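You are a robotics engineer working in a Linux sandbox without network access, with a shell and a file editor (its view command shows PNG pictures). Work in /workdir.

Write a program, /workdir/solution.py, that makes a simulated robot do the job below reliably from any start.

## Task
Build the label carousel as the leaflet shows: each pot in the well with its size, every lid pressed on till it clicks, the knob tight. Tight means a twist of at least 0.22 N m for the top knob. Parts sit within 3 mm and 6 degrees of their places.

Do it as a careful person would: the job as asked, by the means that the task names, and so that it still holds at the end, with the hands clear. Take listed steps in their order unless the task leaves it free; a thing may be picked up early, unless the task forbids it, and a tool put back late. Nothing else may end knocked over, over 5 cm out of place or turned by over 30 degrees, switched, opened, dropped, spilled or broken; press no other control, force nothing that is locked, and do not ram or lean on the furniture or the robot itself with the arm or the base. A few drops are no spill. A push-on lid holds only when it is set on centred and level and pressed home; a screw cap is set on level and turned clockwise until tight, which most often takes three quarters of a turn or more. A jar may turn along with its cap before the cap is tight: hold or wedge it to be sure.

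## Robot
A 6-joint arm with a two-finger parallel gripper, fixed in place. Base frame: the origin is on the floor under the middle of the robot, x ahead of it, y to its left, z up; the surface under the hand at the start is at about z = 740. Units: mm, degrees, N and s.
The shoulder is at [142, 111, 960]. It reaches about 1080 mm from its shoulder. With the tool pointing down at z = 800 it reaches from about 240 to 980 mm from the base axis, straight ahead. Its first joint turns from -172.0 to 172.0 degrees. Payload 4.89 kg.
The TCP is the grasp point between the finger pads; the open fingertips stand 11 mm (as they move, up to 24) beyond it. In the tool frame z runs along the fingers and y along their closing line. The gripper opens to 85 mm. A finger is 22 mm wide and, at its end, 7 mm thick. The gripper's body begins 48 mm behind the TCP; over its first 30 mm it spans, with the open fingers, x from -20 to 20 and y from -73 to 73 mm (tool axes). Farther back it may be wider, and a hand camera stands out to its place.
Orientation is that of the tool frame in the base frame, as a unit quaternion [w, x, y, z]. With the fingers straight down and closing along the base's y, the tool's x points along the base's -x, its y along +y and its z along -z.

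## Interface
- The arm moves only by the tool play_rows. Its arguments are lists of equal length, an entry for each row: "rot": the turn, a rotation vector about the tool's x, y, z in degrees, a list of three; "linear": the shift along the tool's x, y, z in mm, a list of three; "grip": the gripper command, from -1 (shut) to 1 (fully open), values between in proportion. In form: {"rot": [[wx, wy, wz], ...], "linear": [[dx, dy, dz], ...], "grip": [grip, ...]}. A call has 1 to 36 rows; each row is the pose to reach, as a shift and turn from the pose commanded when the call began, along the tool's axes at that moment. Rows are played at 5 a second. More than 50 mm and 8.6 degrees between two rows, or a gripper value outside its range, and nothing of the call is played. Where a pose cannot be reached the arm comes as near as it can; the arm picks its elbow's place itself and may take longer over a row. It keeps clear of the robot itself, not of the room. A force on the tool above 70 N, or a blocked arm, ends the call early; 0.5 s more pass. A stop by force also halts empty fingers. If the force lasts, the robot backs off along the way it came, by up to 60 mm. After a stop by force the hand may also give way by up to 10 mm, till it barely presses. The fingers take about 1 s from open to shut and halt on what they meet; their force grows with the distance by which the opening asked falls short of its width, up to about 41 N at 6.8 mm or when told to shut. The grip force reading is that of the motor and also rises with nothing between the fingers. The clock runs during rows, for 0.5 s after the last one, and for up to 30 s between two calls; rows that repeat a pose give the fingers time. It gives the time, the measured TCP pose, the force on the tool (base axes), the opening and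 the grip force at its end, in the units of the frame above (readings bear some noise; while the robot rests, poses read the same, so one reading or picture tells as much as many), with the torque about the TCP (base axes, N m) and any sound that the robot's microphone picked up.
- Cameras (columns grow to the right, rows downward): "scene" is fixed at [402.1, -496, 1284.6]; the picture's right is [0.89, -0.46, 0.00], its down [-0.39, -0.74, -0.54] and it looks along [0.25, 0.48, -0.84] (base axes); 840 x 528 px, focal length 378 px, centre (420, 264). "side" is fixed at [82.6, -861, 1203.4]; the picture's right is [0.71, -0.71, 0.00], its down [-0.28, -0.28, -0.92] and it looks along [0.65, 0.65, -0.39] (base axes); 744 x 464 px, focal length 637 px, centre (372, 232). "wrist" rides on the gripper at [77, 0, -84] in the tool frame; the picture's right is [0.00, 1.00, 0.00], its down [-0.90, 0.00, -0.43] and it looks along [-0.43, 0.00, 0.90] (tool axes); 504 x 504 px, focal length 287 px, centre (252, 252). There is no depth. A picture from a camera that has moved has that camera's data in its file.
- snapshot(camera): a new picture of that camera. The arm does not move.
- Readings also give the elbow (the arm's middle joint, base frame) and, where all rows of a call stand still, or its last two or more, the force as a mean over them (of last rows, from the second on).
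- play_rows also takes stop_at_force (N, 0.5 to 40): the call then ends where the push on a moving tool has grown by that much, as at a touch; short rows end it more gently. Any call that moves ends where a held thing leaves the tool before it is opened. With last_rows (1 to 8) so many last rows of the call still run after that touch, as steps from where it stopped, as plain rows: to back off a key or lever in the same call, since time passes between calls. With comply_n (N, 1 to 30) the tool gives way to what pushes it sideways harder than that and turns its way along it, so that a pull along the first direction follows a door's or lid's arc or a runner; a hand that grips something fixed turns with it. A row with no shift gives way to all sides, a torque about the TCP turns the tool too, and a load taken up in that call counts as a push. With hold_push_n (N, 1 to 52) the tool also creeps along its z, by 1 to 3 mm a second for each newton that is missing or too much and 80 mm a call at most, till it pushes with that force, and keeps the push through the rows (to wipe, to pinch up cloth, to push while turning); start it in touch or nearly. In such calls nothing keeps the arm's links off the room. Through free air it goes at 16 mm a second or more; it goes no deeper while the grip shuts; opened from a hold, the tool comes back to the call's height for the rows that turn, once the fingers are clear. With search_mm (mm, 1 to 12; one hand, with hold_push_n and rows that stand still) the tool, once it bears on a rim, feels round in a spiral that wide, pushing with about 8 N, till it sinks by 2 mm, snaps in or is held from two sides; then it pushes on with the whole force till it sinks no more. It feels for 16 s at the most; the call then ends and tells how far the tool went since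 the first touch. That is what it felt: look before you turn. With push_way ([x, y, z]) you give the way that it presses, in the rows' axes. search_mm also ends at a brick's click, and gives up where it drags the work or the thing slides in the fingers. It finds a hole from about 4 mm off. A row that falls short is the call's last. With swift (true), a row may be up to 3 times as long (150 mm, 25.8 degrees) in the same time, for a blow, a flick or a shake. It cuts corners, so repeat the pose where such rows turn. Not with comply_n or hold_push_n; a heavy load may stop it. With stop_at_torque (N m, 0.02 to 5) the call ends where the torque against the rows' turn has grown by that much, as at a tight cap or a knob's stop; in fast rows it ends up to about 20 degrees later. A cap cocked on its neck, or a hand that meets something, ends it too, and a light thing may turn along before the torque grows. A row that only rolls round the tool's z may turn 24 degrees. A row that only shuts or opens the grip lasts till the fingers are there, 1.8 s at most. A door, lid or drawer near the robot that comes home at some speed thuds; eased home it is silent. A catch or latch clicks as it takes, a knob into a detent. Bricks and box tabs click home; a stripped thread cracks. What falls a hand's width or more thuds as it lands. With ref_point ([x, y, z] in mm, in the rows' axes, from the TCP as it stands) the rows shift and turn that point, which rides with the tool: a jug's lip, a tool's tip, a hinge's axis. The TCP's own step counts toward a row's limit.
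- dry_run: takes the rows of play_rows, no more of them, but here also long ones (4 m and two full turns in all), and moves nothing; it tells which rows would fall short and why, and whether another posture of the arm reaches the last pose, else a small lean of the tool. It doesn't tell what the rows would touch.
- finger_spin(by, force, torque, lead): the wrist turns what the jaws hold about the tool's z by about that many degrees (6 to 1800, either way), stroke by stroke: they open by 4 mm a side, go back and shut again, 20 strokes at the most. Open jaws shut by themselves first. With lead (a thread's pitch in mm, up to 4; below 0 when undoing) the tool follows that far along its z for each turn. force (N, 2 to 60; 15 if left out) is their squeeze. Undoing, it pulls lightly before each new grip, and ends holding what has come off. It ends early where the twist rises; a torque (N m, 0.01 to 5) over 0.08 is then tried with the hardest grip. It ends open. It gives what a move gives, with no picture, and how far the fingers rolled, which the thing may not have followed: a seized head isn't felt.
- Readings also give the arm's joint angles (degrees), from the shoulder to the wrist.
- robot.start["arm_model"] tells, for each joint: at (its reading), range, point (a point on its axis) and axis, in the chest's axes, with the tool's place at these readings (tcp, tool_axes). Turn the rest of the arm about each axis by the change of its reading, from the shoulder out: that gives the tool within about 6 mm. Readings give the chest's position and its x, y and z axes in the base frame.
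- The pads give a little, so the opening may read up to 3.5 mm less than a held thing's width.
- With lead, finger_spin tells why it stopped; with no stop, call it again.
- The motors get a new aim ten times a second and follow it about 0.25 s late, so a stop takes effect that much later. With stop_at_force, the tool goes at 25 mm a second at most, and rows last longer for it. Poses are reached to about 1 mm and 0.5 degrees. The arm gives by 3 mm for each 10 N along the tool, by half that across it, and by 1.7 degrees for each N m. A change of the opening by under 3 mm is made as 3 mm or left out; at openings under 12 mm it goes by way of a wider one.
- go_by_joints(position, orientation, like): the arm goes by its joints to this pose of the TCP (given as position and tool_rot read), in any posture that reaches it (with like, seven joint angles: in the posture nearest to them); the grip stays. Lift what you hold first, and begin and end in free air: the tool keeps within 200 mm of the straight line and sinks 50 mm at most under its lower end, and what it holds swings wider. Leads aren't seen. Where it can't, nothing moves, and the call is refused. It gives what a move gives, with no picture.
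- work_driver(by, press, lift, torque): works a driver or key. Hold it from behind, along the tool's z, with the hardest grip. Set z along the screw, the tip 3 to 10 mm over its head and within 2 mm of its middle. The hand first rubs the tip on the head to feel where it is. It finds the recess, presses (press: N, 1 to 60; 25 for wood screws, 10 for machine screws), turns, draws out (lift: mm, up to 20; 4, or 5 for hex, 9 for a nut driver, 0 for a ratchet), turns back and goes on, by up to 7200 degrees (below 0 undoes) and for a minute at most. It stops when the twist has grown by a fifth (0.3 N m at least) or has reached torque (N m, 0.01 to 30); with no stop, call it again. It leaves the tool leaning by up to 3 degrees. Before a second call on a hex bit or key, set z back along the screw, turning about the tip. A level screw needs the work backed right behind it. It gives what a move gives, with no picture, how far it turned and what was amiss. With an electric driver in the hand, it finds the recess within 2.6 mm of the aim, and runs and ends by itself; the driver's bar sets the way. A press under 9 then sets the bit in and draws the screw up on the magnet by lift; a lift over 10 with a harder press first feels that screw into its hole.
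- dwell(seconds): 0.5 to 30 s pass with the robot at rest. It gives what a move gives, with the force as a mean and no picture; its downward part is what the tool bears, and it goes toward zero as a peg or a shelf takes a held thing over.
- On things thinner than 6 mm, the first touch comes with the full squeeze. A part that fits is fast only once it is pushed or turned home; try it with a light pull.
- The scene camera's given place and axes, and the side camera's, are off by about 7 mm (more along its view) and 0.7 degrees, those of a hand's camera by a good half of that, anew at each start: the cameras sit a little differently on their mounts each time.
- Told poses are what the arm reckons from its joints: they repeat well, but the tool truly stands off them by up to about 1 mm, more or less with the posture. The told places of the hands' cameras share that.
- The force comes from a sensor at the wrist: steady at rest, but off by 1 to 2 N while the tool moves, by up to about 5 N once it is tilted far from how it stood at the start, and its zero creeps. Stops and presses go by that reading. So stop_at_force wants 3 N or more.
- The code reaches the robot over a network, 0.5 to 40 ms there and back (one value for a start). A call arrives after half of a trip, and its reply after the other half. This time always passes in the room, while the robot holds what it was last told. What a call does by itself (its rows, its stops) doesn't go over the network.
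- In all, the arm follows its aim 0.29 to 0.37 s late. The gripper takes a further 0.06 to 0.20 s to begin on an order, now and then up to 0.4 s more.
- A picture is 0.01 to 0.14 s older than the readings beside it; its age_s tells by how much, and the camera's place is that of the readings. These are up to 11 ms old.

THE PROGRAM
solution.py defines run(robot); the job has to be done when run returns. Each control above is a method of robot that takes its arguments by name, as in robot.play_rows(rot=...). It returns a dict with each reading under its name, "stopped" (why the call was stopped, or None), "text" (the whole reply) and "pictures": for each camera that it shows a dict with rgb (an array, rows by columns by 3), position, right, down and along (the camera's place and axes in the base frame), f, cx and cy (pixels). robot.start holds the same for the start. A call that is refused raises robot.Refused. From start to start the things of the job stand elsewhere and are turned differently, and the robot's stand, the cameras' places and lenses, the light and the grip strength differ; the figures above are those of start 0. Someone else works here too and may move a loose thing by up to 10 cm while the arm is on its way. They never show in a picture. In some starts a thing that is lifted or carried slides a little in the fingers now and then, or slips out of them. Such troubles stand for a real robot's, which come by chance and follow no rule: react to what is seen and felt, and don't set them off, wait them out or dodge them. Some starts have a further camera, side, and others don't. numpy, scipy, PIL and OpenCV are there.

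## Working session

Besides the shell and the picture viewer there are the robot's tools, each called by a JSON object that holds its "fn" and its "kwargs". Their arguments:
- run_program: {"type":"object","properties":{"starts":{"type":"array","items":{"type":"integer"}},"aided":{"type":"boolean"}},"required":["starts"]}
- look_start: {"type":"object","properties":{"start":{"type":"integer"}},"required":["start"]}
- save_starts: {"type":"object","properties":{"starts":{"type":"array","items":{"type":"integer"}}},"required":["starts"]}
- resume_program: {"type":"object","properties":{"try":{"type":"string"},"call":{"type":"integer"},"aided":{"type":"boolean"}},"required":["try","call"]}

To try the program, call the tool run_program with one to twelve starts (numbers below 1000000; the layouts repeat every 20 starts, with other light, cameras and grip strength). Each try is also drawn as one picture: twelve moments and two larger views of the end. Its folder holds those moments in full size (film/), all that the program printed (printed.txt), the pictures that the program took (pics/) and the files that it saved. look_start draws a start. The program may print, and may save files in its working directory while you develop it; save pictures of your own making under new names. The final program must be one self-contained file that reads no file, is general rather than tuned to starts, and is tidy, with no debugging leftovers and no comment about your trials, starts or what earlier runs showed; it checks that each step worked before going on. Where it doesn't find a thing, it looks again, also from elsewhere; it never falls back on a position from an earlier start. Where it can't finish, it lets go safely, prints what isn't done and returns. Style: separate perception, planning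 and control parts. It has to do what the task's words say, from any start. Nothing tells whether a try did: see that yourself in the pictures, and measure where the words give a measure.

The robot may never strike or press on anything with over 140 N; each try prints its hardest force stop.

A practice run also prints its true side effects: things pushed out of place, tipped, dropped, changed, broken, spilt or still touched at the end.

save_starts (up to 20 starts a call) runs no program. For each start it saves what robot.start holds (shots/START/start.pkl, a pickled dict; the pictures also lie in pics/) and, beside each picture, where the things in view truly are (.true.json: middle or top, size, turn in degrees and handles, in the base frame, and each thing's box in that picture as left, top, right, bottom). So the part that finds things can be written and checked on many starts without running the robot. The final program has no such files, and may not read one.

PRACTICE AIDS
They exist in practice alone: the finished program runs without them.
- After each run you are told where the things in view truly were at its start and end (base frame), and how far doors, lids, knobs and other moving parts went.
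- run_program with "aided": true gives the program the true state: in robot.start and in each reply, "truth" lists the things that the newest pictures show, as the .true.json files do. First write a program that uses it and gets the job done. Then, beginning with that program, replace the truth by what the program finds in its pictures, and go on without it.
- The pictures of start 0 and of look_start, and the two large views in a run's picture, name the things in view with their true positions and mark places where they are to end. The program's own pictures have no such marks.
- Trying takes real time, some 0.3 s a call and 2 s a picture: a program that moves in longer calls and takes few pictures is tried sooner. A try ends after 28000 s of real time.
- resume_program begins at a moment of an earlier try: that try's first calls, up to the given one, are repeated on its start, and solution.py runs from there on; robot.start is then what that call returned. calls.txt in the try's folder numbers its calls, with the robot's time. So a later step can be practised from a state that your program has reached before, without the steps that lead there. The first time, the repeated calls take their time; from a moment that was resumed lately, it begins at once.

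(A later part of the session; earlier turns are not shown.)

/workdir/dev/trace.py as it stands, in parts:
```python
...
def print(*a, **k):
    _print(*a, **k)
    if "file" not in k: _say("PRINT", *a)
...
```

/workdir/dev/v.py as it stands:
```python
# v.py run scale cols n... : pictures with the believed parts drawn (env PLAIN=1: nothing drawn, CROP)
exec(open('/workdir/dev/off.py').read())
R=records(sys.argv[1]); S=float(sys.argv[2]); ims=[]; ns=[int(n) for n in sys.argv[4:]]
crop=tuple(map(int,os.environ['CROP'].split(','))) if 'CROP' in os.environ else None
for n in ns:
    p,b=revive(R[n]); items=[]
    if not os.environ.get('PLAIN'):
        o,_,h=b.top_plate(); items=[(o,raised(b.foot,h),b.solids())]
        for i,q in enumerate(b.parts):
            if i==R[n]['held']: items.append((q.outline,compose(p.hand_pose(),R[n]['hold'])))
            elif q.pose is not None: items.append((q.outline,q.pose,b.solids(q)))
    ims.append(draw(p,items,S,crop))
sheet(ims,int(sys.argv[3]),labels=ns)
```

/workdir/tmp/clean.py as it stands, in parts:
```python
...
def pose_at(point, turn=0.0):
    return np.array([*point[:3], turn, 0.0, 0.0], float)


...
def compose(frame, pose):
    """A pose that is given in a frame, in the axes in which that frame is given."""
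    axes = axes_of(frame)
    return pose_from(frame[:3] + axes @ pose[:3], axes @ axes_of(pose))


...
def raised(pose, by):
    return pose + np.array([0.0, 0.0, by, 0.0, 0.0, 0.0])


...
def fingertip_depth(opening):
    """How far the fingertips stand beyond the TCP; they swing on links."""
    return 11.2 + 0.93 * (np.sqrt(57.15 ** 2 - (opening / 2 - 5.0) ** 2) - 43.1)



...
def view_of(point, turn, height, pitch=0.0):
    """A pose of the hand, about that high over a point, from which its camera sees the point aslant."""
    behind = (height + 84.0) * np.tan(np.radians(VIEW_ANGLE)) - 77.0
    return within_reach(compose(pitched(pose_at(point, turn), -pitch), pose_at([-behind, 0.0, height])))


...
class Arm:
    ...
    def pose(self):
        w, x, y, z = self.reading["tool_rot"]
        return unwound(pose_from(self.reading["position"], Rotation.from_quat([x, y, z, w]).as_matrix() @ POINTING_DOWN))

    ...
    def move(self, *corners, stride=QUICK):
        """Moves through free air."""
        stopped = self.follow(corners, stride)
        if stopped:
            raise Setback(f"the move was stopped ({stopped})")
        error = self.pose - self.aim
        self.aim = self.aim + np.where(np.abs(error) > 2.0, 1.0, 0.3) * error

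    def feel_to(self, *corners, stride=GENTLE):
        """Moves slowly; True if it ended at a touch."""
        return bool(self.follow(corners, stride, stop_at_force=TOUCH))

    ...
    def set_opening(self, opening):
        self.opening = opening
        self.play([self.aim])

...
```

```bash
cd /workdir; for s in 22 30; do echo "#### $s"; awk '/===== knob/{f=1} /===== pink pot/{f=0} f' runs/022_start$s/log.txt | grep -v "snap wrist\|update unsure\|track_carousel" | cut -c1-200 | grep -E "PRINT|FALLEN|NOT FOUND|plan_grasp|close_on|height_over|fing|touch_top|measure|search " | head -60; done
```

```text
#### 22
[248  381.7] plan_grasp knob at [ 735.9 -216.5  740.8    0.     0.     0. ] -> [ 735.9 -216.5  768.9    0.3    0.     0. ] open 48.4 room 22.6 (0.1s)
[250  383.7] fit <measure> pics[248, 250] [ 736.1 -216.4  740.6    0.    -0.4   -0.5] d[ 0.3  0.  -0.2  0.  -0.4 -0.5] s0.99 (0.0s)
[250  383.7] fit <measure> pics[248, 250] [ 736.3 -216.3  740.1    0.     0.     0. ] d[0.1 0.1 0.  0.  0.  0. ] s0.99 (0.0s)
[250  383.7] fit <measure> pics[250] [ 736.3 -216.3  740.1    0.     0.     0. ] d[0.  0.1 0.  0.  0.  0. ] s0.98 (0.0s)
[253  388.9] fit <close_on> pics[253] [ 736.6 -216.4  740.1    0.     0.     0. ] d[ 0.3 -0.1  0.   0.   0.   0. ] s0.89 (0.0s)
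[253  388.9] close_on knob True hold [  0.8  -0.2 -27.9   0.    0.    0. ] (0.1s)
[255  388.9] PRINT DROPPED knob [619.4, -353.5, 909.1]
[255  388.9] PRINT knob: the move was stopped (test drop)
[259  398.0] search knob upset 0.0 [ 638.1 -352.3  795.7    0.     9.     1.4] s0.72 levels 9 (2.3s)
[259  398.0] search_fallen FALLEN knob upset 0.0 [ 638.1 -352.3  795.7    0.     9.     1.4] (2.3s)
[259  398.0] plan_grasp knob at [ 638.1 -352.3  795.7    0.     9.     1.4] -> None open None room None (0.1s)
[261  403.7] search knob upset 0.0 [ 698.6 -292.5  740.9    0.     0.     0. ] s0.91 levels 1 (0.2s)
[261  403.7] plan_grasp knob at [ 698.6 -292.5  740.9    0.     0.     0. ] -> [ 698.6 -292.5  769.     0.3    0.     0. ] open 48.4 room 16.3 (0.1s)
[263  407.4] fit <measure> pics[261, 263] [ 700.4 -293.3  737.     0.     1.     1.1] d[ 1.9 -0.7 -4.   0.   1.   1.1] s0.87 (0.0s)
[263  407.4] fit <measure> pics[261, 263] [ 700.6 -293.5  737.     0.     0.     0. ] d[ 0.2 -0.2  0.   0.   0.   0. ] s0.87 (0.0s)
[263  407.4] fit <measure> pics[263] [ 700.5 -293.5  737.     0.     0.     0. ] d[-0.1 -0.   0.   0.   0.   0. ] s0.83 (0.0s)
[264  410.0] close_on knob False hold [  0.8  -0.2 -27.9   0.    0.    0. ] (0.0s)
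[268  415.6] search knob upset 0.0 [ 660.9 -328.1  793.4    0.    -1.9    0.7] s0.74 levels 9 (2.1s)
[268  415.6] search_fallen FALLEN knob upset 0.0 [ 660.9 -328.1  793.4    0.    -1.9    0.7] (2.1s)
[268  415.6] plan_grasp knob at [ 660.9 -328.1  793.4    0.    -1.9    0.7] -> [ 661.2 -327.1  821.4   37.8   -1.9    0.7] open 48.4 room -1.2 (0.1s)
[270  420.4] fit <measure> pics[268, 270] [ 658.6 -330.3  796.6    0.     1.3   -0.5] d[-2.2 -2.2  3.1  0.   3.2 -1.2] s0.36 (0.0s)
[270  420.4] fit <measure> pics[268, 270] [ 658.6 -330.5  796.6    0.     0.     0. ] d[-0.1 -0.2  0.   0.   0.   0. ] s0.35 (0.0s)
[270  420.4] fit <measure> pics[270] [ 658.8 -330.9  796.6    0.     0.     0. ] d[ 0.3 -0.4  0.   0.   0.   0. ] s0.13 (0.0s)
[272  422.6] search knob upset 0.0 [ 677.6 -211.3  744.1    0.     0.     0. ] s0.81 levels 1 (0.2s)
[272  422.6] plan_grasp knob at [ 677.6 -211.3  744.1    0.     0.     0. ] -> [ 677.6 -211.3  772.2   30.3    0.     0. ] open 48.4 room -1.2 (0.1s)
[274  425.7] fit <measure> pics[272, 274] [ 677.1 -211.2  744.1    0.     1.2    4.5] d[-0.6  0.1  0.   0.   1.2  4.5] s0.51 (0.0s)
[274  425.7] fit <measure> pics[272, 274] [ 677.1 -211.1  744.1    0.     1.2    4.5] d[0.  0.1 0.  0.  0.  0. ] s0.50 (0.0s)
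[274  425.7] fit <measure> pics[274] [ 677.1 -210.9  744.1    0.     1.2    4.5] d[0.  0.2 0.  0.  0.  0. ] s0.03 (0.0s)
[276  429.1] search_fallen knob NOT FOUND wide (1.9s)
[278  434.0] search knob upset 0.0 [ 699.5 -296.9  744.1    0.     0.     0. ] s0.83 levels 1 (0.2s)
[278  434.0] plan_grasp knob at [ 699.5 -296.9  744.1    0.     0.     0. ] -> [ 699.5 -296.9  772.1   30.3    0.     0. ] open 48.4 room 16.7 (0.1s)
[280  437.2] fit <measure> pics[278, 280] [ 698.6 -294.1  738.7    0.    -2.9    6.1] d[-0.8  2.7 -5.4  0.  -2.9  6.1] s0.84 (0.0s)
[280  437.2] fit <measure> pics[278, 280] [ 698.6 -294.1  738.7    0.    -2.9    6.1] d[-0.1  0.   0.   0.   0.   0. ] s0.82 (0.0s)
[280  437.2] fit <measure> pics[280] [ 698.6 -294.2  738.7    0.    -2.9    6.1] d[-0.  -0.1  0.   0.   0.   0. ] s0.86 (0.0s)
[280  437.2] plan_grasp knob at [ 698.6 -294.2  738.7    0.    -2.9    6.1] -> [ 701.5 -292.8  766.5   30.3   -2.9    6.1] open 48.4 room 13.1 (0.1s)
[282  438.7] fit <measure> pics[278, 282] [ 697.7 -294.4  738.5    0.    -5.2    9.3] d[-0.8 -0.2 -0.2  0.  -2.3  3.2] s0.67 (0.0s)
[282  438.7] fit <measure> pics[278, 282] [ 697.7 -294.4  738.5    0.    -5.2    9.3] d[-0.  0.  0.  0.  0.  0.] s0.68 (0.0s)
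[282  438.7] fit <measure> pics[282] [ 697.7 -294.5  738.5    0.    -5.2    9.3] d[-0.  -0.1  0.   0.   0.   0. ] s0.64 (0.0s)
[282  438.7] plan_grasp knob at [ 697.7 -294.5  738.5    0.    -5.2    9.3] -> [ 702.2 -291.9  766.1   30.3   -5.2    9.3] open 48.4 room 13.1 (0.1s)
[284  440.6] fit <measure> pics[278, 284] [ 696.9 -296.6  740.1    0.    -9.8    9.5] d[-0.8 -2.1  1.6  0.  -4.5  0.2] s0.77 (0.0s)
[284  440.6] fit <measure> pics[278, 284] [ 696.8 -296.5  740.1    0.    -9.8    9.5] d[-0.1  0.   0.   0.   0.   0. ] s0.75 (0.0s)
[284  440.6] fit <measure> pics[284] [ 696.8 -296.5  740.1    0.    -9.8    9.5] d[-0. -0.  0.  0.  0.  0.] s0.77 (0.0s)
[286  443.6] plan_grasp knob at [ 697.4 -294.6  740.1    0.    -9.8    9.5] -> [ 702.  -289.9  767.4  -29.7   -9.8    9.5] open 48.4 room 13.5 (0.1s)
[288  447.0] fit <measure> pics[286, 288] [ 699.3 -294.4  737.4    0.    -1.     4. ] d[ 2.   0.2 -2.7  0.   8.8 -5.6] s0.87 (0.0s)
[288  447.0] fit <measure> pics[286, 288] [ 699.3 -294.4  737.4    0.    -1.     4. ] d[0. 0. 0. 0. 0. 0.] s0.86 (0.0s)
[288  447.0] fit <measure> pics[288] [ 699.2 -294.3  737.4    0.    -1.     4. ] d[-0.1  0.   0.   0.   0.   0. ] s0.75 (0.0s)
[288  447.0] plan_grasp knob at [ 699.2 -294.3  737.4    0.    -1.     4. ] -> [ 701.2 -293.9  765.4   30.3   -1.     4. ] open 48.4 room 13.3 (0.1s)
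[290  450.9] fit <measure> pics[286, 290] [ 700.  -294.   737.9    0.    -1.1   -0.1] d[ 0.8  0.3  0.5  0.  -0.1 -4. ] s0.87 (0.0s)
[290  450.9] fit <measure> pics[286, 290] [ 699.1 -293.9  740.1    0.     0.     0. ] d[-0.9  0.1  0.   0.   0.   0. ] s0.70 (0.0s)
[290  450.9] fit <measure> pics[290] [ 699.  -294.3  740.1    0.     0.     0. ] d[-0.1 -0.3  0.   0.   0.   0. ] s0.59 (0.0s)
[290  450.9] plan_grasp knob at [ 699.  -294.3  740.1    0.     0.     0. ] -> [ 699.  -294.3  768.2   30.3    0.     0. ] open 48.4 room 17.8 (0.1s)
[292  452.4] fit <measure> pics[286, 292] [ 700.1 -293.5  738.1    0.     0.3   -1.8] d[ 1.2  0.8 -2.   0.   0.3 -1.8] s0.91 (0.0s)
[292  452.4] fit <measure> pics[286, 292] [ 698.8 -293.4  740.1    0.     0.     0. ] d[-1.3  0.1  0.   0.   0.   0. ] s0.73 (0.0s)
[292  452.4] fit <measure> pics[292] [ 698.7 -293.6  740.1    0.     0.     0. ] d[-0.1 -0.2  0.   0.   0.   0. ] s0.56 (0.0s)
[293  455.1] close_on knob False hold [  0.8  -0.2 -27.9   0.    0.    0. ] (0.0s)
[297  460.3] plan_grasp knob at [ 699.  -291.9  740.1    0.     0.     0. ] -> [ 699.  -291.9  768.2   60.3    0.     0. ] open 48.4 room 19.4 (0.1s)
[299  464.1] fit <measure> pics[297, 299] [ 699.9 -293.1  737.7    0.     1.1   -1.1] d[ 0.9 -1.2 -2.4  0.   1.1 -1.1] s0.86 (0.0s)
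[299  464.1] fit <measure> pics[297, 299] [ 699.4 -292.7  740.1    0.     0.     0. ] d[-0.5  0.4  0.   0.   0.   0. ] s0.55 (0.0s)
[299  464.1] fit <measure> pics[299] [ 699.2 -293.6  740.1    0.     0.     0. ] d[-0.1 -0.9  0.   0.   0.   0. ] s0.39 (0.0s)
[301  467.9] search_fallen knob NOT FOUND wide (1.9s)
#### 30
[289  429.4] plan_grasp knob at [264.2 636.  741.1   0.    0.    0. ] -> [264.2 636.  769.1  90.7   0.    0. ] open 48.4 room 22.4 (0.1s)
[291  431.2] fit <measure> pics[289, 291] [264.4 636.5 740.7   0.    0.4  -0.2] d[ 0.2  0.4 -0.4  0.   0.4 -0.2] s0.99 (0.0s)
[291  431.2] fit <measure> pics[289, 291] [264.3 637.  739.7   0.    0.    0. ] d[-0.1  0.5  0.   0.   0.   0. ] s0.99 (0.0s)
[291  431.2] fit <measure> pics[291] [264.4 637.  739.7   0.    0.    0. ] d[0.1 0.1 0.  0.  0.  0. ] s0.97 (0.0s)
[294  436.1] fit <close_on> pics[294] [264.1 637.7 739.7   0.    0.    0. ] d[-0.3  0.7  0.   0.   0.   0. ] s0.72 (0.0s)
[294  436.1] close_on knob True hold [ -0.    0.2 -28.4  -0.   -0.1   0. ] (0.1s)
[296  436.1] PRINT DROPPED knob [397.2, 526.9, 909.5]
[296  436.1] PRINT knob: the move was stopped (test drop)
[300  444.4] search knob upset 0.0 [401.  543.4 794.8   0.    2.3   7.6] s0.71 levels 9 (2.2s)
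[300  444.4] search_fallen FALLEN knob upset 0.0 [401.  543.4 794.8   0.    2.3   7.6] (2.2s)
[300  444.4] plan_grasp knob at [401.  543.4 794.8   0.    2.3   7.6] -> None open None room None (0.1s)
[302  449.8] search knob upset 0.0 [434.  518.7 840.3   0.   -7.9  10.9] s0.77 levels 9 (1.9s)
[302  449.8] search_fallen FALLEN knob upset 0.0 [434.  518.7 840.3   0.   -7.9  10.9] (1.9s)
[302  449.8] plan_grasp knob at [434.  518.7 840.3   0.   -7.9  10.9] -> [439.3 522.5 867.6  90.7  -7.9  10.9] open 48.4 room 13.9 (0.1s)
[304  455.6] fit <measure> pics[302, 304] [429.7 516.9 844.3   0.   -9.7  12.6] d[-4.3 -1.8  4.   0.  -1.8  1.7] s0.52 (0.0s)
[304  455.6] fit <measure> pics[302, 304] [429.6 516.9 844.3   0.   -9.7  12.6] d[-0. -0.  0.  0.  0.  0.] s0.53 (0.0s)
[304  455.6] fit <measure> pics[304] [429.6 517.  844.3   0.   -9.7  12.6] d[-0.1  0.1  0.   0.   0.   0. ] s0.22 (0.0s)
[306  458.7] search knob upset 0.0 [392.  541.9 795.8   0.  -12.1  -1.7] s0.76 levels 9 (2.1s)
[306  458.7] search_fallen FALLEN knob upset 0.0 [392.  541.9 795.8   0.  -12.1  -1.7] (2.1s)
[306  458.7] plan_grasp knob at [392.  541.9 795.8   0.  -12.1  -1.7] -> None open None room None (0.1s)
[308  463.6] search knob upset 0.0 [261.2 578.8 744.4   0.    4.5   2.6] s0.89 levels 9 (2.1s)
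[308  463.6] search_fallen FALLEN knob upset 0.0 [261.2 578.8 744.4   0.    4.5   2.6] (2.1s)
[308  463.6] plan_grasp knob at [261.2 578.8 744.4   0.    4.5   2.6] -> [262.5 576.6 772.3 105.7   4.5   2.6] open 48.4 room 4.4 (0.1s)
[310  468.7] fit <measure> pics[308, 310] [261.5 578.8 745.1   0.    5.1   3.5] d[0.3 0.  0.7 0.  0.6 0.9] s0.49 (0.0s)
[310  468.7] fit <measure> pics[308, 310] [261.5 578.9 745.1   0.    5.1   3.5] d[-0.  0.  0.  0.  0.  0.] s0.52 (0.0s)
[310  468.7] fit <measure> pics[310] [261.5 578.9 745.1   0.    5.1   3.5] d[0. 0. 0. 0. 0. 0.] s0.00 (0.0s)
[312  472.0] search knob upset 0.0 [434.  559.1 797.3   0.  -32.5  -0.8] s0.97 levels 9 (1.9s)
[312  472.0] search_fallen FALLEN knob upset 0.0 [434.  559.1 797.3   0.  -32.5  -0.8] (1.9s)
[312  472.0] plan_grasp knob at [434.  559.1 797.3   0.  -32.5  -0.8] -> [433.6 574.2 820.9   0.7 -32.5  -0.8] open 48.4 room -0.2 (0.1s)
[315  479.8] fit <measure> pics[312, 315] [432.3 557.5 798.9   0.  -34.1  -1.8] d[-1.7 -1.7  1.6  0.  -1.6 -0.9] s0.57 (0.0s)
[315  479.8] fit <measure> pics[312, 315] [432.3 557.5 798.9   0.  -34.1  -1.8] d[0. 0. 0. 0. 0. 0.] s0.59 (0.0s)
[315  479.8] fit <measure> pics[315] [432.2 557.5 798.9   0.  -34.1  -1.8] d[-0.1  0.1  0.   0.   0.   0. ] s0.21 (0.0s)
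[317  484.5] search knob upset 0.0 [248.4 569.6 743.4   0.    0.    0. ] s0.77 levels 1 (0.2s)
[317  484.5] plan_grasp knob at [248.4 569.6 743.4   0.    0.    0. ] -> [248.4 569.6 771.4 143.2   0.    0. ] open 48.4 room 5.0 (0.1s)
[319  487.8] fit <measure> pics[317, 319] [249.2 569.9 742.7   0.   -0.9  -5. ] d[ 0.8  0.3 -0.7  0.  -0.9 -5. ] s0.34 (0.0s)
[319  487.8] fit <measure> pics[317, 319] [249.1 569.8 742.7   0.   -0.9  -5. ] d[-0.1 -0.2  0.   0.   0.   0. ] s0.37 (0.0s)
[319  487.8] fit <measure> pics[319] [249.1 569.8 742.7   0.   -0.9  -5. ] d[0. 0. 0. 0. 0. 0.] s0.00 (0.0s)
[321  491.3] search knob upset 0.0 [334.  590.9 743.9   0.    0.    0. ] s0.69 levels 1 (0.2s)
[321  491.3] plan_grasp knob at [334.  590.9 743.9   0.    0.    0. ] -> [334.  590.9 771.9  98.2   0.    0. ] open 48.4 room 12.7 (0.1s)
[323  494.7] fit <measure> pics[321, 323] [335.4 589.7 749.8   0.    4.8  -4.8] d[ 1.4 -1.1  5.9  0.   4.8 -4.8] s0.43 (0.0s)
[323  494.7] fit <measure> pics[321, 323] [335.3 589.5 749.8   0.    4.8  -4.8] d[-0.1 -0.3  0.   0.   0.   0. ] s0.42 (0.0s)
[323  494.7] fit <measure> pics[323] [335.5 589.4 749.8   0.    4.8  -4.8] d[ 0.1 -0.1  0.   0.   0.   0. ] s0.39 (0.0s)
[325  497.6] plan_grasp knob at [330.  592.2 743.9   0.    0.    0. ] -> [330.  592.2 771.9  90.7   0.    0. ] open 48.4 room 8.1 (0.1s)
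[327  500.9] fit <measure> pics[325, 327] [330.9 590.  745.    0.   -0.2 -10.2] d[  0.9  -2.3   1.2   0.   -0.2 -10.2] s0.48 (0.0s)
[327  500.9] fit <measure> pics[325, 327] [330.9 589.8 745.    0.   -0.2 -10.2] d[-0.1 -0.1  0.   0.   0.   0. ] s0.48 (0.0s)
[327  500.9] fit <measure> pics[327] [330.8 589.6 745.    0.   -0.2 -10.2] d[-0.1 -0.2  0.   0.   0.   0. ] s0.45 (0.0s)
[329  504.6] search_fallen knob NOT FOUND wide (2.1s)
[331  510.9] search knob upset 0.0 [372.5 504.7 825.8   0.  -11.7  -0.4] s0.94 levels 9 (1.7s)
[331  510.9] search_fallen FALLEN knob upset 0.0 [372.5 504.7 825.8   0.  -11.7  -0.4] (1.7s)
[331  510.9] plan_grasp knob at [372.5 504.7 825.8   0.  -11.7  -0.4] -> [372.3 510.4 853.3  90.7 -11.7  -0.4] open 48.4 room 14.1 (0.1s)
[333  515.8] fit <measure> pics[331, 333] [376.2 507.5 822.8   0.  -11.5  -1.2] d[ 3.7  2.8 -3.1  0.   0.2 -0.8] s0.39 (0.0s)
[333  515.8] fit <measure> pics[331, 333] [376.2 507.5 822.8   0.  -11.5  -1.2] d[-0.  0.  0.  0.  0.  0.] s0.38 (0.0s)
[333  515.8] fit <measure> pics[333] [376.  508.  822.8   0.  -11.5  -1.2] d[-0.2  0.5  0.   0.   0.   0. ] s0.12 (0.0s)
[335  519.1] search_fallen knob NOT FOUND wide (2.2s)
[337  523.6] search knob upset 0.0 [657.  650.5 740.2   0.   -5.6   6.5] s0.76 levels 9 (2.3s)
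[337  523.6] search_fallen FALLEN knob upset 0.0 [657.  650.5 740.2   0.   -5.6   6.5] (2.3s)
[337  523.6] plan_grasp knob at [657.  650.5 740.2   0.   -5.6   6.5] -> [661.2 652.2 770.2 119.3  10.1  15.5] open 41.4 room -2.3 (0.1s)
[339  529.2] fit <measure> pics[337, 339] [653.9 652.1 740.7   0.   -7.9   5.1] d[-3.1  1.6  0.5  0.  -2.3 -1.4] s0.34 (0.0s)
[339  529.2] fit <measure> pics[337, 339] [654.  652.  740.7   0.   -7.9   5.1] d[ 0.2 -0.1  0.   0.   0.   0. ] s0.37 (0.0s)
[339  529.2] fit <measure> pics[339] [654.  652.1 740.7   0.   -7.9   5.1] d[-0.   0.1  0.   0.   0.   0. ] s0.32 (0.0s)
```

```bash
cd /workdir; awk '/===== pink pot/{f=1} f' runs/022_start29/log.txt | grep -v "snap wrist\|update unsure\|track_carousel" | cut -c1-220 | grep -E "PRINT|FALLEN|NOT FOUND|plan_grasp|close_on|height_over|fing|touch_top|measure|search " | head -30
```

```text
[287  590.1] plan_grasp pink pot at [ 654.2 -218.1  744.1    0.     0.     0. ] -> [ 654.2 -218.1  781.7  -42.     0.     0. ] open 60.0 room 25.7 (0.1s)
[289  592.6] fit <measure> pics[287, 289] [ 653.9 -217.5  743.2    0.     0.6    0.9] d[-0.3  0.6 -0.9  0.   0.6  0.9] s0.94 (0.0s)
[289  592.6] fit <measure> pics[287, 289] [ 654.2 -217.8  743.8    0.     0.     0. ] d[ 0.3 -0.2  0.   0.   0.   0. ] s0.94 (0.0s)
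[289  592.6] fit <measure> pics[289] [ 654.1 -217.6  743.8    0.     0.     0. ] d[-0.   0.1  0.   0.   0.   0. ] s0.94 (0.0s)
[292  596.9] fit <close_on> pics[292] [ 653.3 -218.6  743.8    0.     0.     0. ] d[-0.9 -1.   0.   0.   0.   0. ] s1.00 (0.0s)
[292  596.9] close_on pink pot True hold [ -0.6  -0.4 -37.4   0.    0.1  -0. ] (0.0s)
[294  596.9] PRINT DROPPED pink pot [665.3, -330.5, 866.3]
[294  596.9] PRINT pink pot: the move was stopped (test drop)
[298  606.0] search pink pot upset 90.0 [ 707.2 -300.4  743.2  103.7    0.     0. ] s0.86 levels 9 (0.4s)
[298  606.0] search_fallen FALLEN pink pot upset 90.0 [ 707.2 -300.4  743.2  103.7    0.     0. ] (3.8s)
[298  606.0] plan_grasp pink pot at [ 707.2 -300.4  743.2  103.7    0.     0. ] -> [ 707.2 -300.4  780.7   83.7    0.     0. ] open 53.0 room 4.8 (0.0s)
[300  613.9] fit <measure> pics[298, 300] [ 714.5 -298.7  739.5  104.2    0.     0. ] d[ 7.3  1.6 -3.6  0.5  0.   0. ] s0.94 (0.0s)
[300  613.9] fit <measure> pics[298, 300] [ 714.6 -298.9  739.8  104.1    0.     0. ] d[ 0.  -0.1  0.  -0.   0.   0. ] s0.94 (0.0s)
[300  613.9] fit <measure> pics[300] [ 714.5 -299.   739.8  104.2    0.     0. ] d[-0.  -0.1  0.   0.1  0.   0. ] s0.94 (0.0s)
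[300  613.9] plan_grasp pink pot at [ 714.5 -299.   739.8  104.2    0.     0. ] -> [ 714.5 -299.   777.4   84.2    0.     0. ] open 60.0 room 8.5 (0.0s)
[302  615.2] fit <measure> pics[298, 302] [ 714.7 -298.7  739.4  104.2    0.     0. ] d[ 0.1  0.3 -0.4 -0.   0.   0. ] s0.94 (0.0s)
[302  615.2] fit <measure> pics[298, 302] [ 714.7 -298.9  739.8  104.1    0.     0. ] d[ 0.  -0.2  0.  -0.1  0.   0. ] s0.94 (0.0s)
[302  615.2] fit <measure> pics[302] [ 714.7 -299.   739.8  104.2    0.     0. ] d[-0.  -0.1  0.   0.1  0.   0. ] s0.94 (0.0s)
[304  619.9] close_on pink pot False hold [ -0.6  -0.4 -37.4   0.    0.1  -0. ] (0.0s)
[309  628.5] plan_grasp pink pot at [ 710.9 -298.5  739.8  104.1    0.     0. ] -> [ 710.9 -298.5  777.4  124.1    0.     0. ] open 53.0 room 1.2 (0.0s)
[312  635.5] fit <measure> pics[309, 312] [ 711.2 -299.2  738.6  103.5    0.     0. ] d[ 0.4 -0.7 -1.2 -0.7  0.   0. ] s0.96 (0.0s)
[312  635.5] fit <measure> pics[309, 312] [ 711.7 -299.7  739.8  102.9    0.     0. ] d[ 0.5 -0.6  0.  -0.5  0.   0. ] s0.79 (0.0s)
[312  635.5] fit <measure> pics[312] [ 711.6 -299.9  739.8  103.5    0.     0. ] d[-0.1 -0.2  0.   0.5  0.   0. ] s0.98 (0.0s)
[313  638.6] close_on pink pot False hold [ -0.6  -0.4 -37.4   0.    0.1  -0. ] (0.0s)
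[317  644.5] search_fallen pink pot NOT FOUND wide (4.3s)
[319  651.3] search pink pot upset 90.0 [ 710.5 -300.5  743.5  107.2    0.     0. ] s0.93 levels 9 (0.4s)
[319  651.3] search_fallen FALLEN pink pot upset 90.0 [ 710.5 -300.5  743.5  107.2    0.     0. ] (4.2s)
[319  651.3] plan_grasp pink pot at [ 710.5 -300.5  743.5  107.2    0.     0. ] -> [ 710.5 -300.5  781.    87.2    0.     0. ] open 53.0 room 5.4 (0.0s)
[321  659.4] fit <measure> pics[319, 321] [ 711.4 -299.6  739.6  107.3    0.     0. ] d[ 0.9  1.  -3.8  0.1  0.   0. ] s0.95 (0.0s)
[321  659.4] fit <measure> pics[319, 321] [ 711.4 -299.7  739.8  107.3    0.     0. ] d[-0.  -0.1  0.  -0.   0.   0. ] s0.94 (0.0s)
```

```bash
cd /workdir; PLAIN=1 python dev/v.py runs/022_start22 0.8 4 261 263 278 290 && cp tmp/a.png tmp/b1.png; PLAIN=1 python dev/v.py runs/022_start30 0.8 4 300 302 312 315 && cp tmp/a.png tmp/b2.png; PLAIN=1 python dev/v.py runs/022_start29 0.8 4 298 302 309 312 && cp tmp/a.png tmp/b3.png; python -c "
import cv2,numpy as np
cv2.imwrite('tmp/a.png',np.vstack([cv2.imread(f'tmp/b{i}.png') for i in (1,2,3)]))"; grep -A4 "^\[302 " runs/022_start29/log.txt | tail -4 | cut -c1-330; grep "^\[30[345] " runs/022_start29/log.txt | cut -c1-330; grep "^\[313 " runs/022_start29/log.txt | cut -c1-330
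```

```text
[303  618.6]   play n13 {'stop_at_force': 4.0} [ 714.8 -298.9  777.6   84.4    0.2   -0.1] F [0.46, 0.58, 0.0] Tz 0.0 gap 59.9 0.1
[304  619.9]   play n1  [ 714.8 -298.9  778.    84.4    0.2   -0.1] F [0.22, 0.72, 0.79] Tz -0.01 gap 53.3 41.6
[304  619.9] close_on pink pot False hold [ -0.6  -0.4 -37.4   0.    0.1  -0. ] (0.0s)
[305  621.2]   play n1  [ 714.8 -298.9  778.    84.4    0.2   -0.1] F [0.34, 0.68, 0.46] Tz 0.0 gap 59.9 0.0
[303  618.6]   play n13 {'stop_at_force': 4.0} [ 714.8 -298.9  777.6   84.4    0.2   -0.1] F [0.46, 0.58, 0.0] Tz 0.0 gap 59.9 0.1
[304  619.9]   play n1  [ 714.8 -298.9  778.    84.4    0.2   -0.1] F [0.22, 0.72, 0.79] Tz -0.01 gap 53.3 41.6
[304  619.9] close_on pink pot False hold [ -0.6  -0.4 -37.4   0.    0.1  -0. ] (0.0s)
[305  621.2]   play n1  [ 714.8 -298.9  778.    84.4    0.2   -0.1] F [0.34, 0.68, 0.46] Tz 0.0 gap 59.9 0.0
[313  638.6]   play n13 {'stop_at_force': 4.0} [ 711.9 -299.8  780.   124.1   -0.1   -0.1] F [1.87, 0.26, 0.94] Tz -0.01 gap 52.7 0.1 stopped in row 13: the force on the tool changed by as much as was asked; the commanded pose now lies on the row's line, as far along as the tool got
[313  638.6] close_on pink pot False hold [ -0.6  -0.4 -37.4   0.    0.1  -0. ] (0.0s)
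```

View /workdir/tmp/a.png

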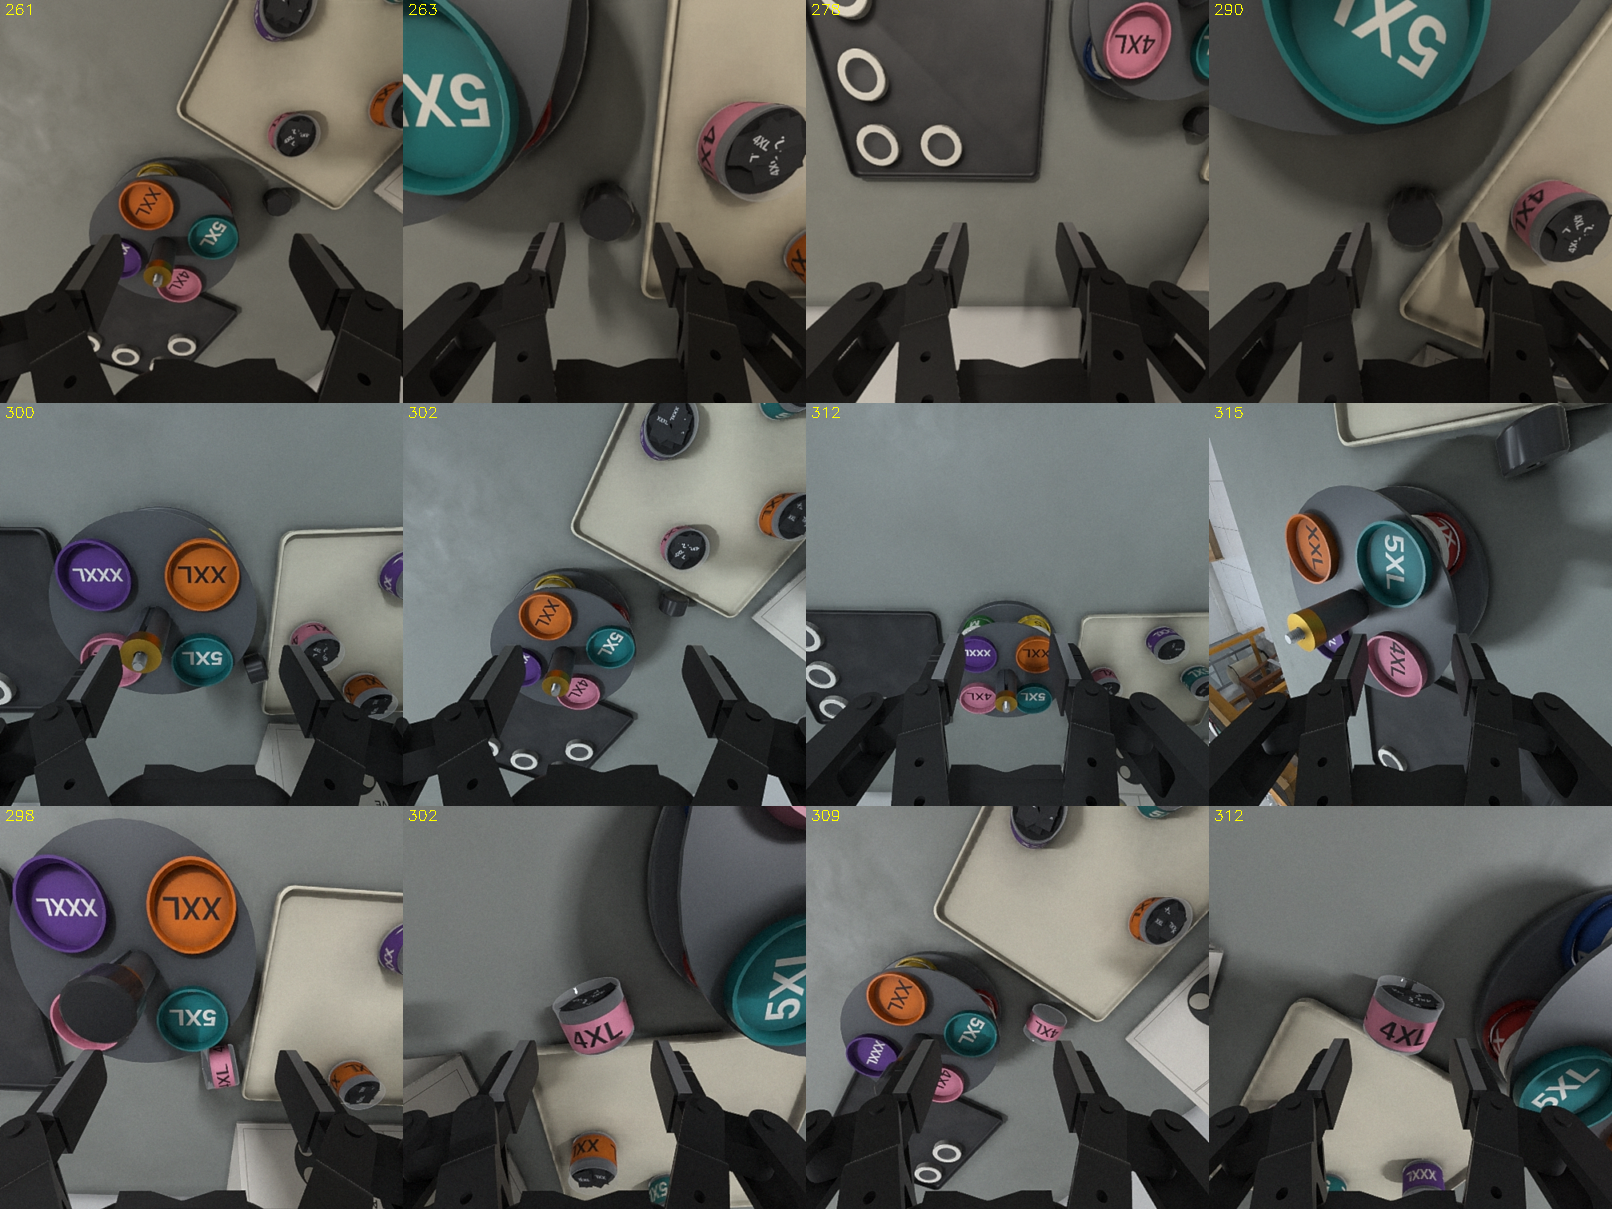

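```bash
cd /workdir; grep -E "^\[(264|293) " runs/022_start22/log.txt | cut -c1-260;  awk '/===== knob/{f=1} /===== pink pot/{f=0} f' runs/022_start22/log.txt | grep -B7 "close_on knob True" | tail -12 | cut -c1-220; awk '/===== knob/{f=1} /===== pink pot/{f=0} f' runs/022_start22/log.txt | grep -B1 "close_on knob False" | cut -c1-200; echo; awk '/===== knob/{f=1} /===== pink pot/{f=0} f' runs/022_start30/log.txt | grep -E "PRINT|close_on knob|height_over|search_mm|fing|touch_top|SLID" | cut -c1-240
```

```text
[264  410.0]   play n11 {'stop_at_force': 4.0} [ 701.2 -293.6  772.5    0.2    0.5   -0.2] F [-0.6, 1.4, 1.1] Tz 0.02 gap 48.4 0.7 stopped in row 10: the force on the tool changed by as much as was asked; the commanded pose now lies on the row's line, as far a
[264  410.0] close_on knob False hold [  0.8  -0.2 -27.9   0.    0.    0. ] (0.0s)
[293  455.1]   play n11 {'stop_at_force': 4.0} [ 699.2 -293.5  772.6   30.3    0.2    0.1] F [-0.6, 0.7, 1.4] Tz 0.03 gap 48.4 0.1 stopped in row 10: the force on the tool changed by as much as was asked; the commanded pose now lies on the row's line, as far a
[293  455.1] close_on knob False hold [  0.8  -0.2 -27.9   0.    0.    0. ] (0.0s)
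[253  388.9] fit <close_on> pics[253] [ 736.6 -216.4  740.1    0.     0.     0. ] d[ 0.3 -0.1  0.   0.   0.   0. ] s0.89 (0.0s)
[253  388.9] fit <pose_in_hand> pics[253] [  0.5  -0.2 -27.    0.   -0.   -1.7] d[-0.3 -0.   0.9  0.  -0.  -1.7] s0.91 (0.0s)
[253  388.9] close_on knob True hold [  0.8  -0.2 -27.9   0.    0.    0. ] (0.1s)
--
[347  556.2] fit <measure> pics[343, 347] [ 700.  -292.9  736.2    0.     0.     0. ] d[-0.1 -0.3  0.   0.   0.   0. ] s0.77 (0.0s)
[347  556.2] fit <measure> pics[347] [ 699.9 -292.9  736.2    0.     0.     0. ] d[-0.1  0.1  0.   0.   0.   0. ] s0.83 (0.0s)
[348  559.2]   play n11 {'stop_at_force': 4.0} [ 700.4 -293.   764.4   60.3   -0.1    0.1] F [-0.39, 0.74, 0.17] Tz 0.02 gap 48.4 0.0
[349  561.4]   play n1  [ 700.4 -293.   764.5   60.3   -0.1    0.1] F [-0.49, 0.73, 0.27] Tz 0.02 gap 33.6 37.0
[350  561.4]   snap wrist
[350  561.4] fit <close_on> pics[350] [ 700.7 -292.3  736.2    0.     0.     0. ] d[0.9 0.5 0.  0.  0.  0. ] s0.71 (0.0s)
[350  561.4] fit <pose_in_hand> pics[350] [  1.2  -0.2 -28.1  -0.    0.   -2.2] d[ 0.1  0.   0.3  0.   0.  -2.1] s0.70 (0.0s)
[350  561.4] close_on knob True hold [  1.1  -0.2 -28.4  -0.    0.   -0.1] (0.1s)
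[264  410.0]   play n11 {'stop_at_force': 4.0} [ 701.2 -293.6  772.5    0.2    0.5   -0.2] F [-0.6, 1.4, 1.1] Tz 0.02 gap 48.4 0.7 stopped in row 10: the force on the tool changed by as much as was as
[264  410.0] close_on knob False hold [  0.8  -0.2 -27.9   0.    0.    0. ] (0.0s)
--
[293  455.1]   play n11 {'stop_at_force': 4.0} [ 699.2 -293.5  772.6   30.3    0.2    0.1] F [-0.6, 0.7, 1.4] Tz 0.03 gap 48.4 0.1 stopped in row 10: the force on the tool changed by as much as was as
[293  455.1] close_on knob False hold [  0.8  -0.2 -27.9   0.    0.    0. ] (0.0s)
--
[323  518.1]   play n11 {'stop_at_force': 4.0} [ 700.7 -293.8  772.6    0.2    0.3    0. ] F [-0.4, 0.6, 1.5] Tz 0.01 gap 48.4 0.4 stopped in row 10: the force on the tool changed by as much as was as
[323  518.1] close_on knob False hold [  0.8  -0.2 -27.9   0.    0.    0. ] (0.0s)
--
[330  530.4]   play n11 {'stop_at_force': 4.0} [ 699.9 -293.8  772.8   30.4   -0.1    0.2] F [-1.81, 0.99, 6.54] Tz 0.03 gap 48.4 0.5 stopped in row 11: the force on the tool changed by as much as was
[330  530.4] close_on knob False hold [  0.8  -0.2 -27.9   0.    0.    0. ] (0.0s)

[294  436.1] close_on knob True hold [ -0.    0.2 -28.4  -0.   -0.1   0. ] (0.1s)
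[296  436.1] PRINT DROPPED knob [397.2, 526.9, 909.5]
[296  436.1] PRINT knob: the move was stopped (test drop)
[347  543.9] PRINT knob: the knob could not be found
[367  584.9] close_on knob True hold [ -0.7   0.3 -29.3  -0.1  -0.6  -1.6] (0.1s)
[369  588.6] PRINT knob: the knob has slipped out
[385  612.4] close_on knob True hold [ -7.1   0.3 -29.1  -0.    0.   17.8] (0.1s)
[398  633.8] close_on knob True hold [  0.2   0.3 -28.1   0.    0.   -0.3] (0.0s)
[403  642.8] height_over 3.1 off [ 0.1 -0.2] (0.0s)
[410  650.4] height_over 3.1 off [ 0.5 -0.3] (0.0s)
[411  654.7]   play n5 {'hold_push_n': 8.0, 'search_mm': 3} [434.  493.9 894.3  89.9   0.1  -0.1] F [-0.92, -0.8, 8.63] Tz -0.02 gap 33.4 29.1 the tool went since the first touch: [0.0, -0.1, 0.0] stopped in row 5: it sank and bears again, 
[412  655.7] height_over 7.4 off [ 0.4 -0.2] (0.0s)
[417  661.9] height_over 2.9 off [ 0.1 -0.3] (0.0s)
[418  666.2]   play n5 {'hold_push_n': 8.0, 'search_mm': 3} [433.7 493.9 894.1  90.    0.1   0.1] F [-0.56, -1.21, 9.08] Tz 0.03 gap 33.4 29.3 the tool went since the first touch: [0.0, -0.1, 0.0] stopped in row 5: it sank and bears again, 
[419  667.2] height_over 7.3 off [ 0.3 -0.1] (0.0s)
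[419  667.2] PRINT knob: the knob does not go in
[445  705.3] close_on knob True hold [ -0.4   0.2 -28.5  -0.   -0.2   0. ] (0.0s)
[450  713.8] height_over 2.8 off [ 0.4 -0.4] (0.0s)
[457  721.3] height_over 3.4 off [-0.3 -0.1] (0.0s)
[458  727.9]   play n5 {'hold_push_n': 8.0, 'search_mm': 3} [430.7 492.8 894.9  89.6   0.8   0.3] F [-0.91, -0.24, 8.49] Tz 0.0 gap 33.4 28.7 the tool went since the first touch: [0.0, -0.3, 0.0] stopped in row 5: it sank and bears again, o
[459  728.9] height_over 7.3 off [-0.1 -0.2] (0.0s)
[464  735.1] height_over 2.8 off [-0.2 -0.2] (0.0s)
[465  741.6]   play n5 {'hold_push_n': 8.0, 'search_mm': 3} [430.7 492.9 894.4  89.7   0.7   0.1] F [-1.16, -1.2, 8.91] Tz 0.0 gap 33.4 28.7 the tool went since the first touch: [-0.1, -0.3, 0.0] stopped in row 5: it sank and bears again, o
[466  742.6] height_over 7.1 off [-0.3 -0.2] (0.0s)
[466  742.6] PRINT knob: the knob does not go in
[482  765.7] close_on knob True hold [  0.9  -0.3 -28.2  -0.    0.   -0.1] (0.0s)
[487  774.5] height_over 0.4 off [-0.3 -0.4] (0.0s)
[489  832.1]   fing n0 {'by': 720, 'force': 30, 'torque': 0.36, 'lead': 1.25} [430.3 493.1 888.3 -59.3  -0.1  -0.1] F [0.23, -0.71, 1.14] Tz 0.0 gap 50.5 0.0 fingers rolled: 720.0 strokes: 5
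[490  885.9]   fing n0 {'by': 720, 'force': 30, 'torque': 0.36, 'lead': 1.25} [430.5 493.4 887.3 -59.2  -0.8   0.3] F [0.29, -0.44, 0.77] Tz 0.01 gap 50.2 0.0 fingers rolled: 720.0 strokes: 5
[491  950.2]   fing n0 {'by': 720, 'force': 30, 'torque': 0.36, 'lead': 1.25} [430.3 493.2 884.6  -2.6  -0.2   0.7] F [0.16, -0.32, 1.22] Tz 0.01 gap 50.2 0.0 fingers rolled: 665.0 strokes: 6 stopped: the twist at the wrist rose to the torq
[494  955.4] touch_top -0.2 (0.0s)
```

```bash
cd /workdir; python - <<'EOF'
import json,glob
for f in sorted(glob.glob('shots/*/pics/*.true.json'))[:40]:
    d=json.load(open(f))
    things=d if isinstance(d,list) else d.get('things',d)
    for t in things:
        if 'knob' in json.dumps(t)[:80]: print(f,t); break
EOF
python dev/v.py runs/022_start22 1.0 3 248 250 347; awk '/===== knob/{f=1} /===== pink pot/{f=0} f' runs/022_start22/log.txt | grep -E "height_over|touch_top|fing"| cut -c1-200
```

```text
[355  570.7] height_over 0.5 off [ 0.4 -0.3] (0.0s)
[357  628.1]   fing n0 {'by': 720, 'force': 30, 'torque': 0.36, 'lead': 1.25} [ 590.6 -387.7  888.9 -149.5   -0.1   -0.1] F [-0.52, 1.0, -0.17] Tz 0.0 gap 49.2 0.0 fingers rolled: 720.0 strokes: 5
[358  685.3]   fing n0 {'by': 720, 'force': 30, 'torque': 0.36, 'lead': 1.25} [ 590.3 -388.1  887.4 -149.6    0.3   -0.2] F [-0.22, 1.45, 0.08] Tz 0.0 gap 49.2 0.0 fingers rolled: 720.0 strokes: 5
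[359  748.2]   fing n0 {'by': 720, 'force': 30, 'torque': 0.36, 'lead': 1.25} [ 590.5 -388.   886.2  -32.4   -0.3   -1.1] F [-0.82, 0.22, 0.23] Tz 0.0 gap 49.2 0.0 fingers rolled: 591.0 strokes: 6 sto
[362  753.6] touch_top -0.6 (0.0s)
```

View /workdir/tmp/a.png

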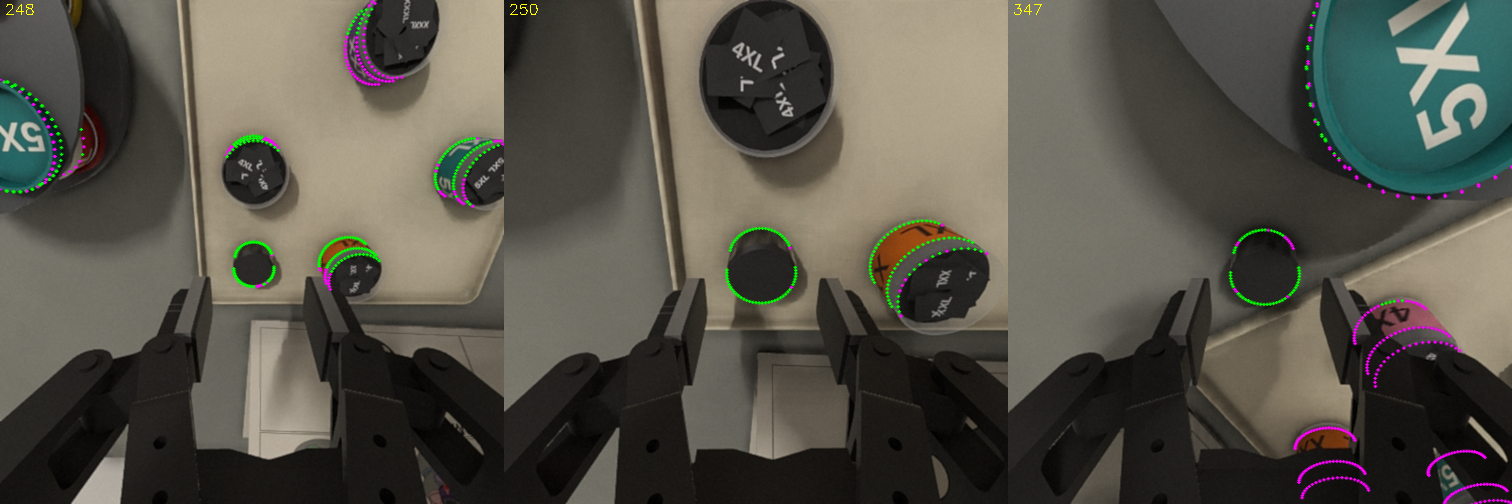

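```bash
cd /workdir; ls start0/pics shots | head -40; grep -l -i knob -r shots start0 --include=*.json | head -3; python - <<'EOF'
import json,glob
seen=0
for f in sorted(glob.glob('shots/*/pics/*.true.json')+glob.glob('start0/pics/*.true.json')):
    s=open(f).read()
    if 'knob' in s:
        d=json.loads(s); things=d if isinstance(d,list) else d.get('things',d)
        for t in things:
            if 'knob' in json.dumps(t): print(f,t)
        seen+=1
        if seen>4: break
EOF
```

```text
shots:
0
1
10
11
12
13
14
15
16
17
18
19
2
3
4
5
6
7
8
9

start0/pics:
000_scene.json
000_scene.png
000_side.json
000_side.png
000_wrist.json
000_wrist.png
```

View /workdir/start0/pics/000_side.png

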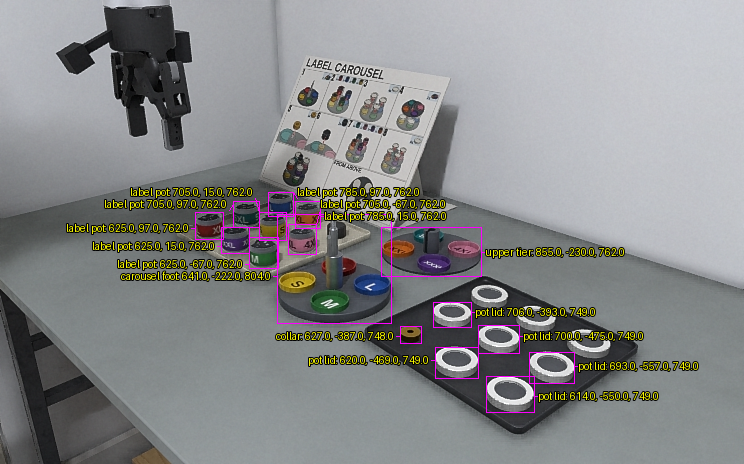

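```bash
cd /workdir; awk '/===== knob/{f=1} f' runs/022_start24/log.txt | head -14 | cut -c1-170; cat tmp/clean.py > solution.py; cat >> solution.py <<'EOF'

def run(robot):
    arm = Arm(robot); here = arm.pose; print(here)
    arm.move(raised(here, 10)); arm.set_opening(0.0)
    arm.feel_to(raised(here, -30)); print("top", arm.pose[2] - fingertip_depth(0.0), arm.lift)
    arm.move(raised(here, 30))
    side = compose(here, pose_at([-38, 0, 0]))
    arm.move(raised(side, 30), side)
    arm.feel_to(raised(side, -50)); print("floor", arm.pose[2] - fingertip_depth(0.0), arm.lift)
    arm.move(raised(side, 60)); arm.set_opening(85.0)
    for pitch in (20, 38):
        arm.move(view_of([*here[:2], 750.0], here[3], 120.0, pitch)); robot.snapshot(camera="wrist")
EOF
```

```text
[249  378.4] ===== knob
[250  381.0]   play n9  [ 736.8 -117.2  890.     1.9   -0.1   -0.2] F [-0.12, -0.03, 0.35] Tz 0.01 gap 40.7 0.0
[251  381.0]   snap wrist
[251  381.0] update unsure:  (0.1s)
[251  381.0] plan_grasp knob at [ 785.5 -117.2  740.1    0.     0.     0. ] -> [ 785.5 -117.2  768.1    2.     0.     0. ] open 48.4 room 22.5 (0.1s)
[252  382.8]   play n5  [ 785.2 -116.8  800.3    1.9   -0.2   -0.2] F [0.45, 0.1, -0.41] Tz 0.01 gap 48.9 0.1
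[253  382.8]   snap wrist
[253  382.8] fit <measure> pics[251, 253] [ 785.2 -117.4  739.9    0.    -0.1    1.3] d[-0.3 -0.2 -0.2  0.  -0.1  1.3] s0.98 (0.0s)
[253  382.8] fit <measure> pics[251, 253] [ 785.8 -117.4  739.3    0.     0.     0. ] d[0.6 0.  0.  0.  0.  0. ] s0.98 (0.0s)
[253  382.8] fit <measure> pics[253] [ 785.7 -117.5  739.3    0.     0.     0. ] d[-0.1 -0.1  0.   0.   0.   0. ] s0.97 (0.0s)
[254  385.7]   play n11 {'stop_at_force': 4.0} [ 785.7 -117.2  767.7    1.9   -0.2   -0.2] F [0.01, 0.16, 0.21] Tz 0.02 gap 48.9 0.0
[255  387.8]   play n1  [ 785.8 -117.2  768.     1.9   -0.     0.2] F [-0.14, 0.5, 1.61] Tz 0.02 gap 34.0 38.9
[256  387.8]   snap wrist
[256  387.8] fit <close_on> pics[256] [ 785.8 -117.   739.3    0.     0.     0. ] d[0.1 0.6 0.  0.  0.  0. ] s0.74 (0.0s)
```

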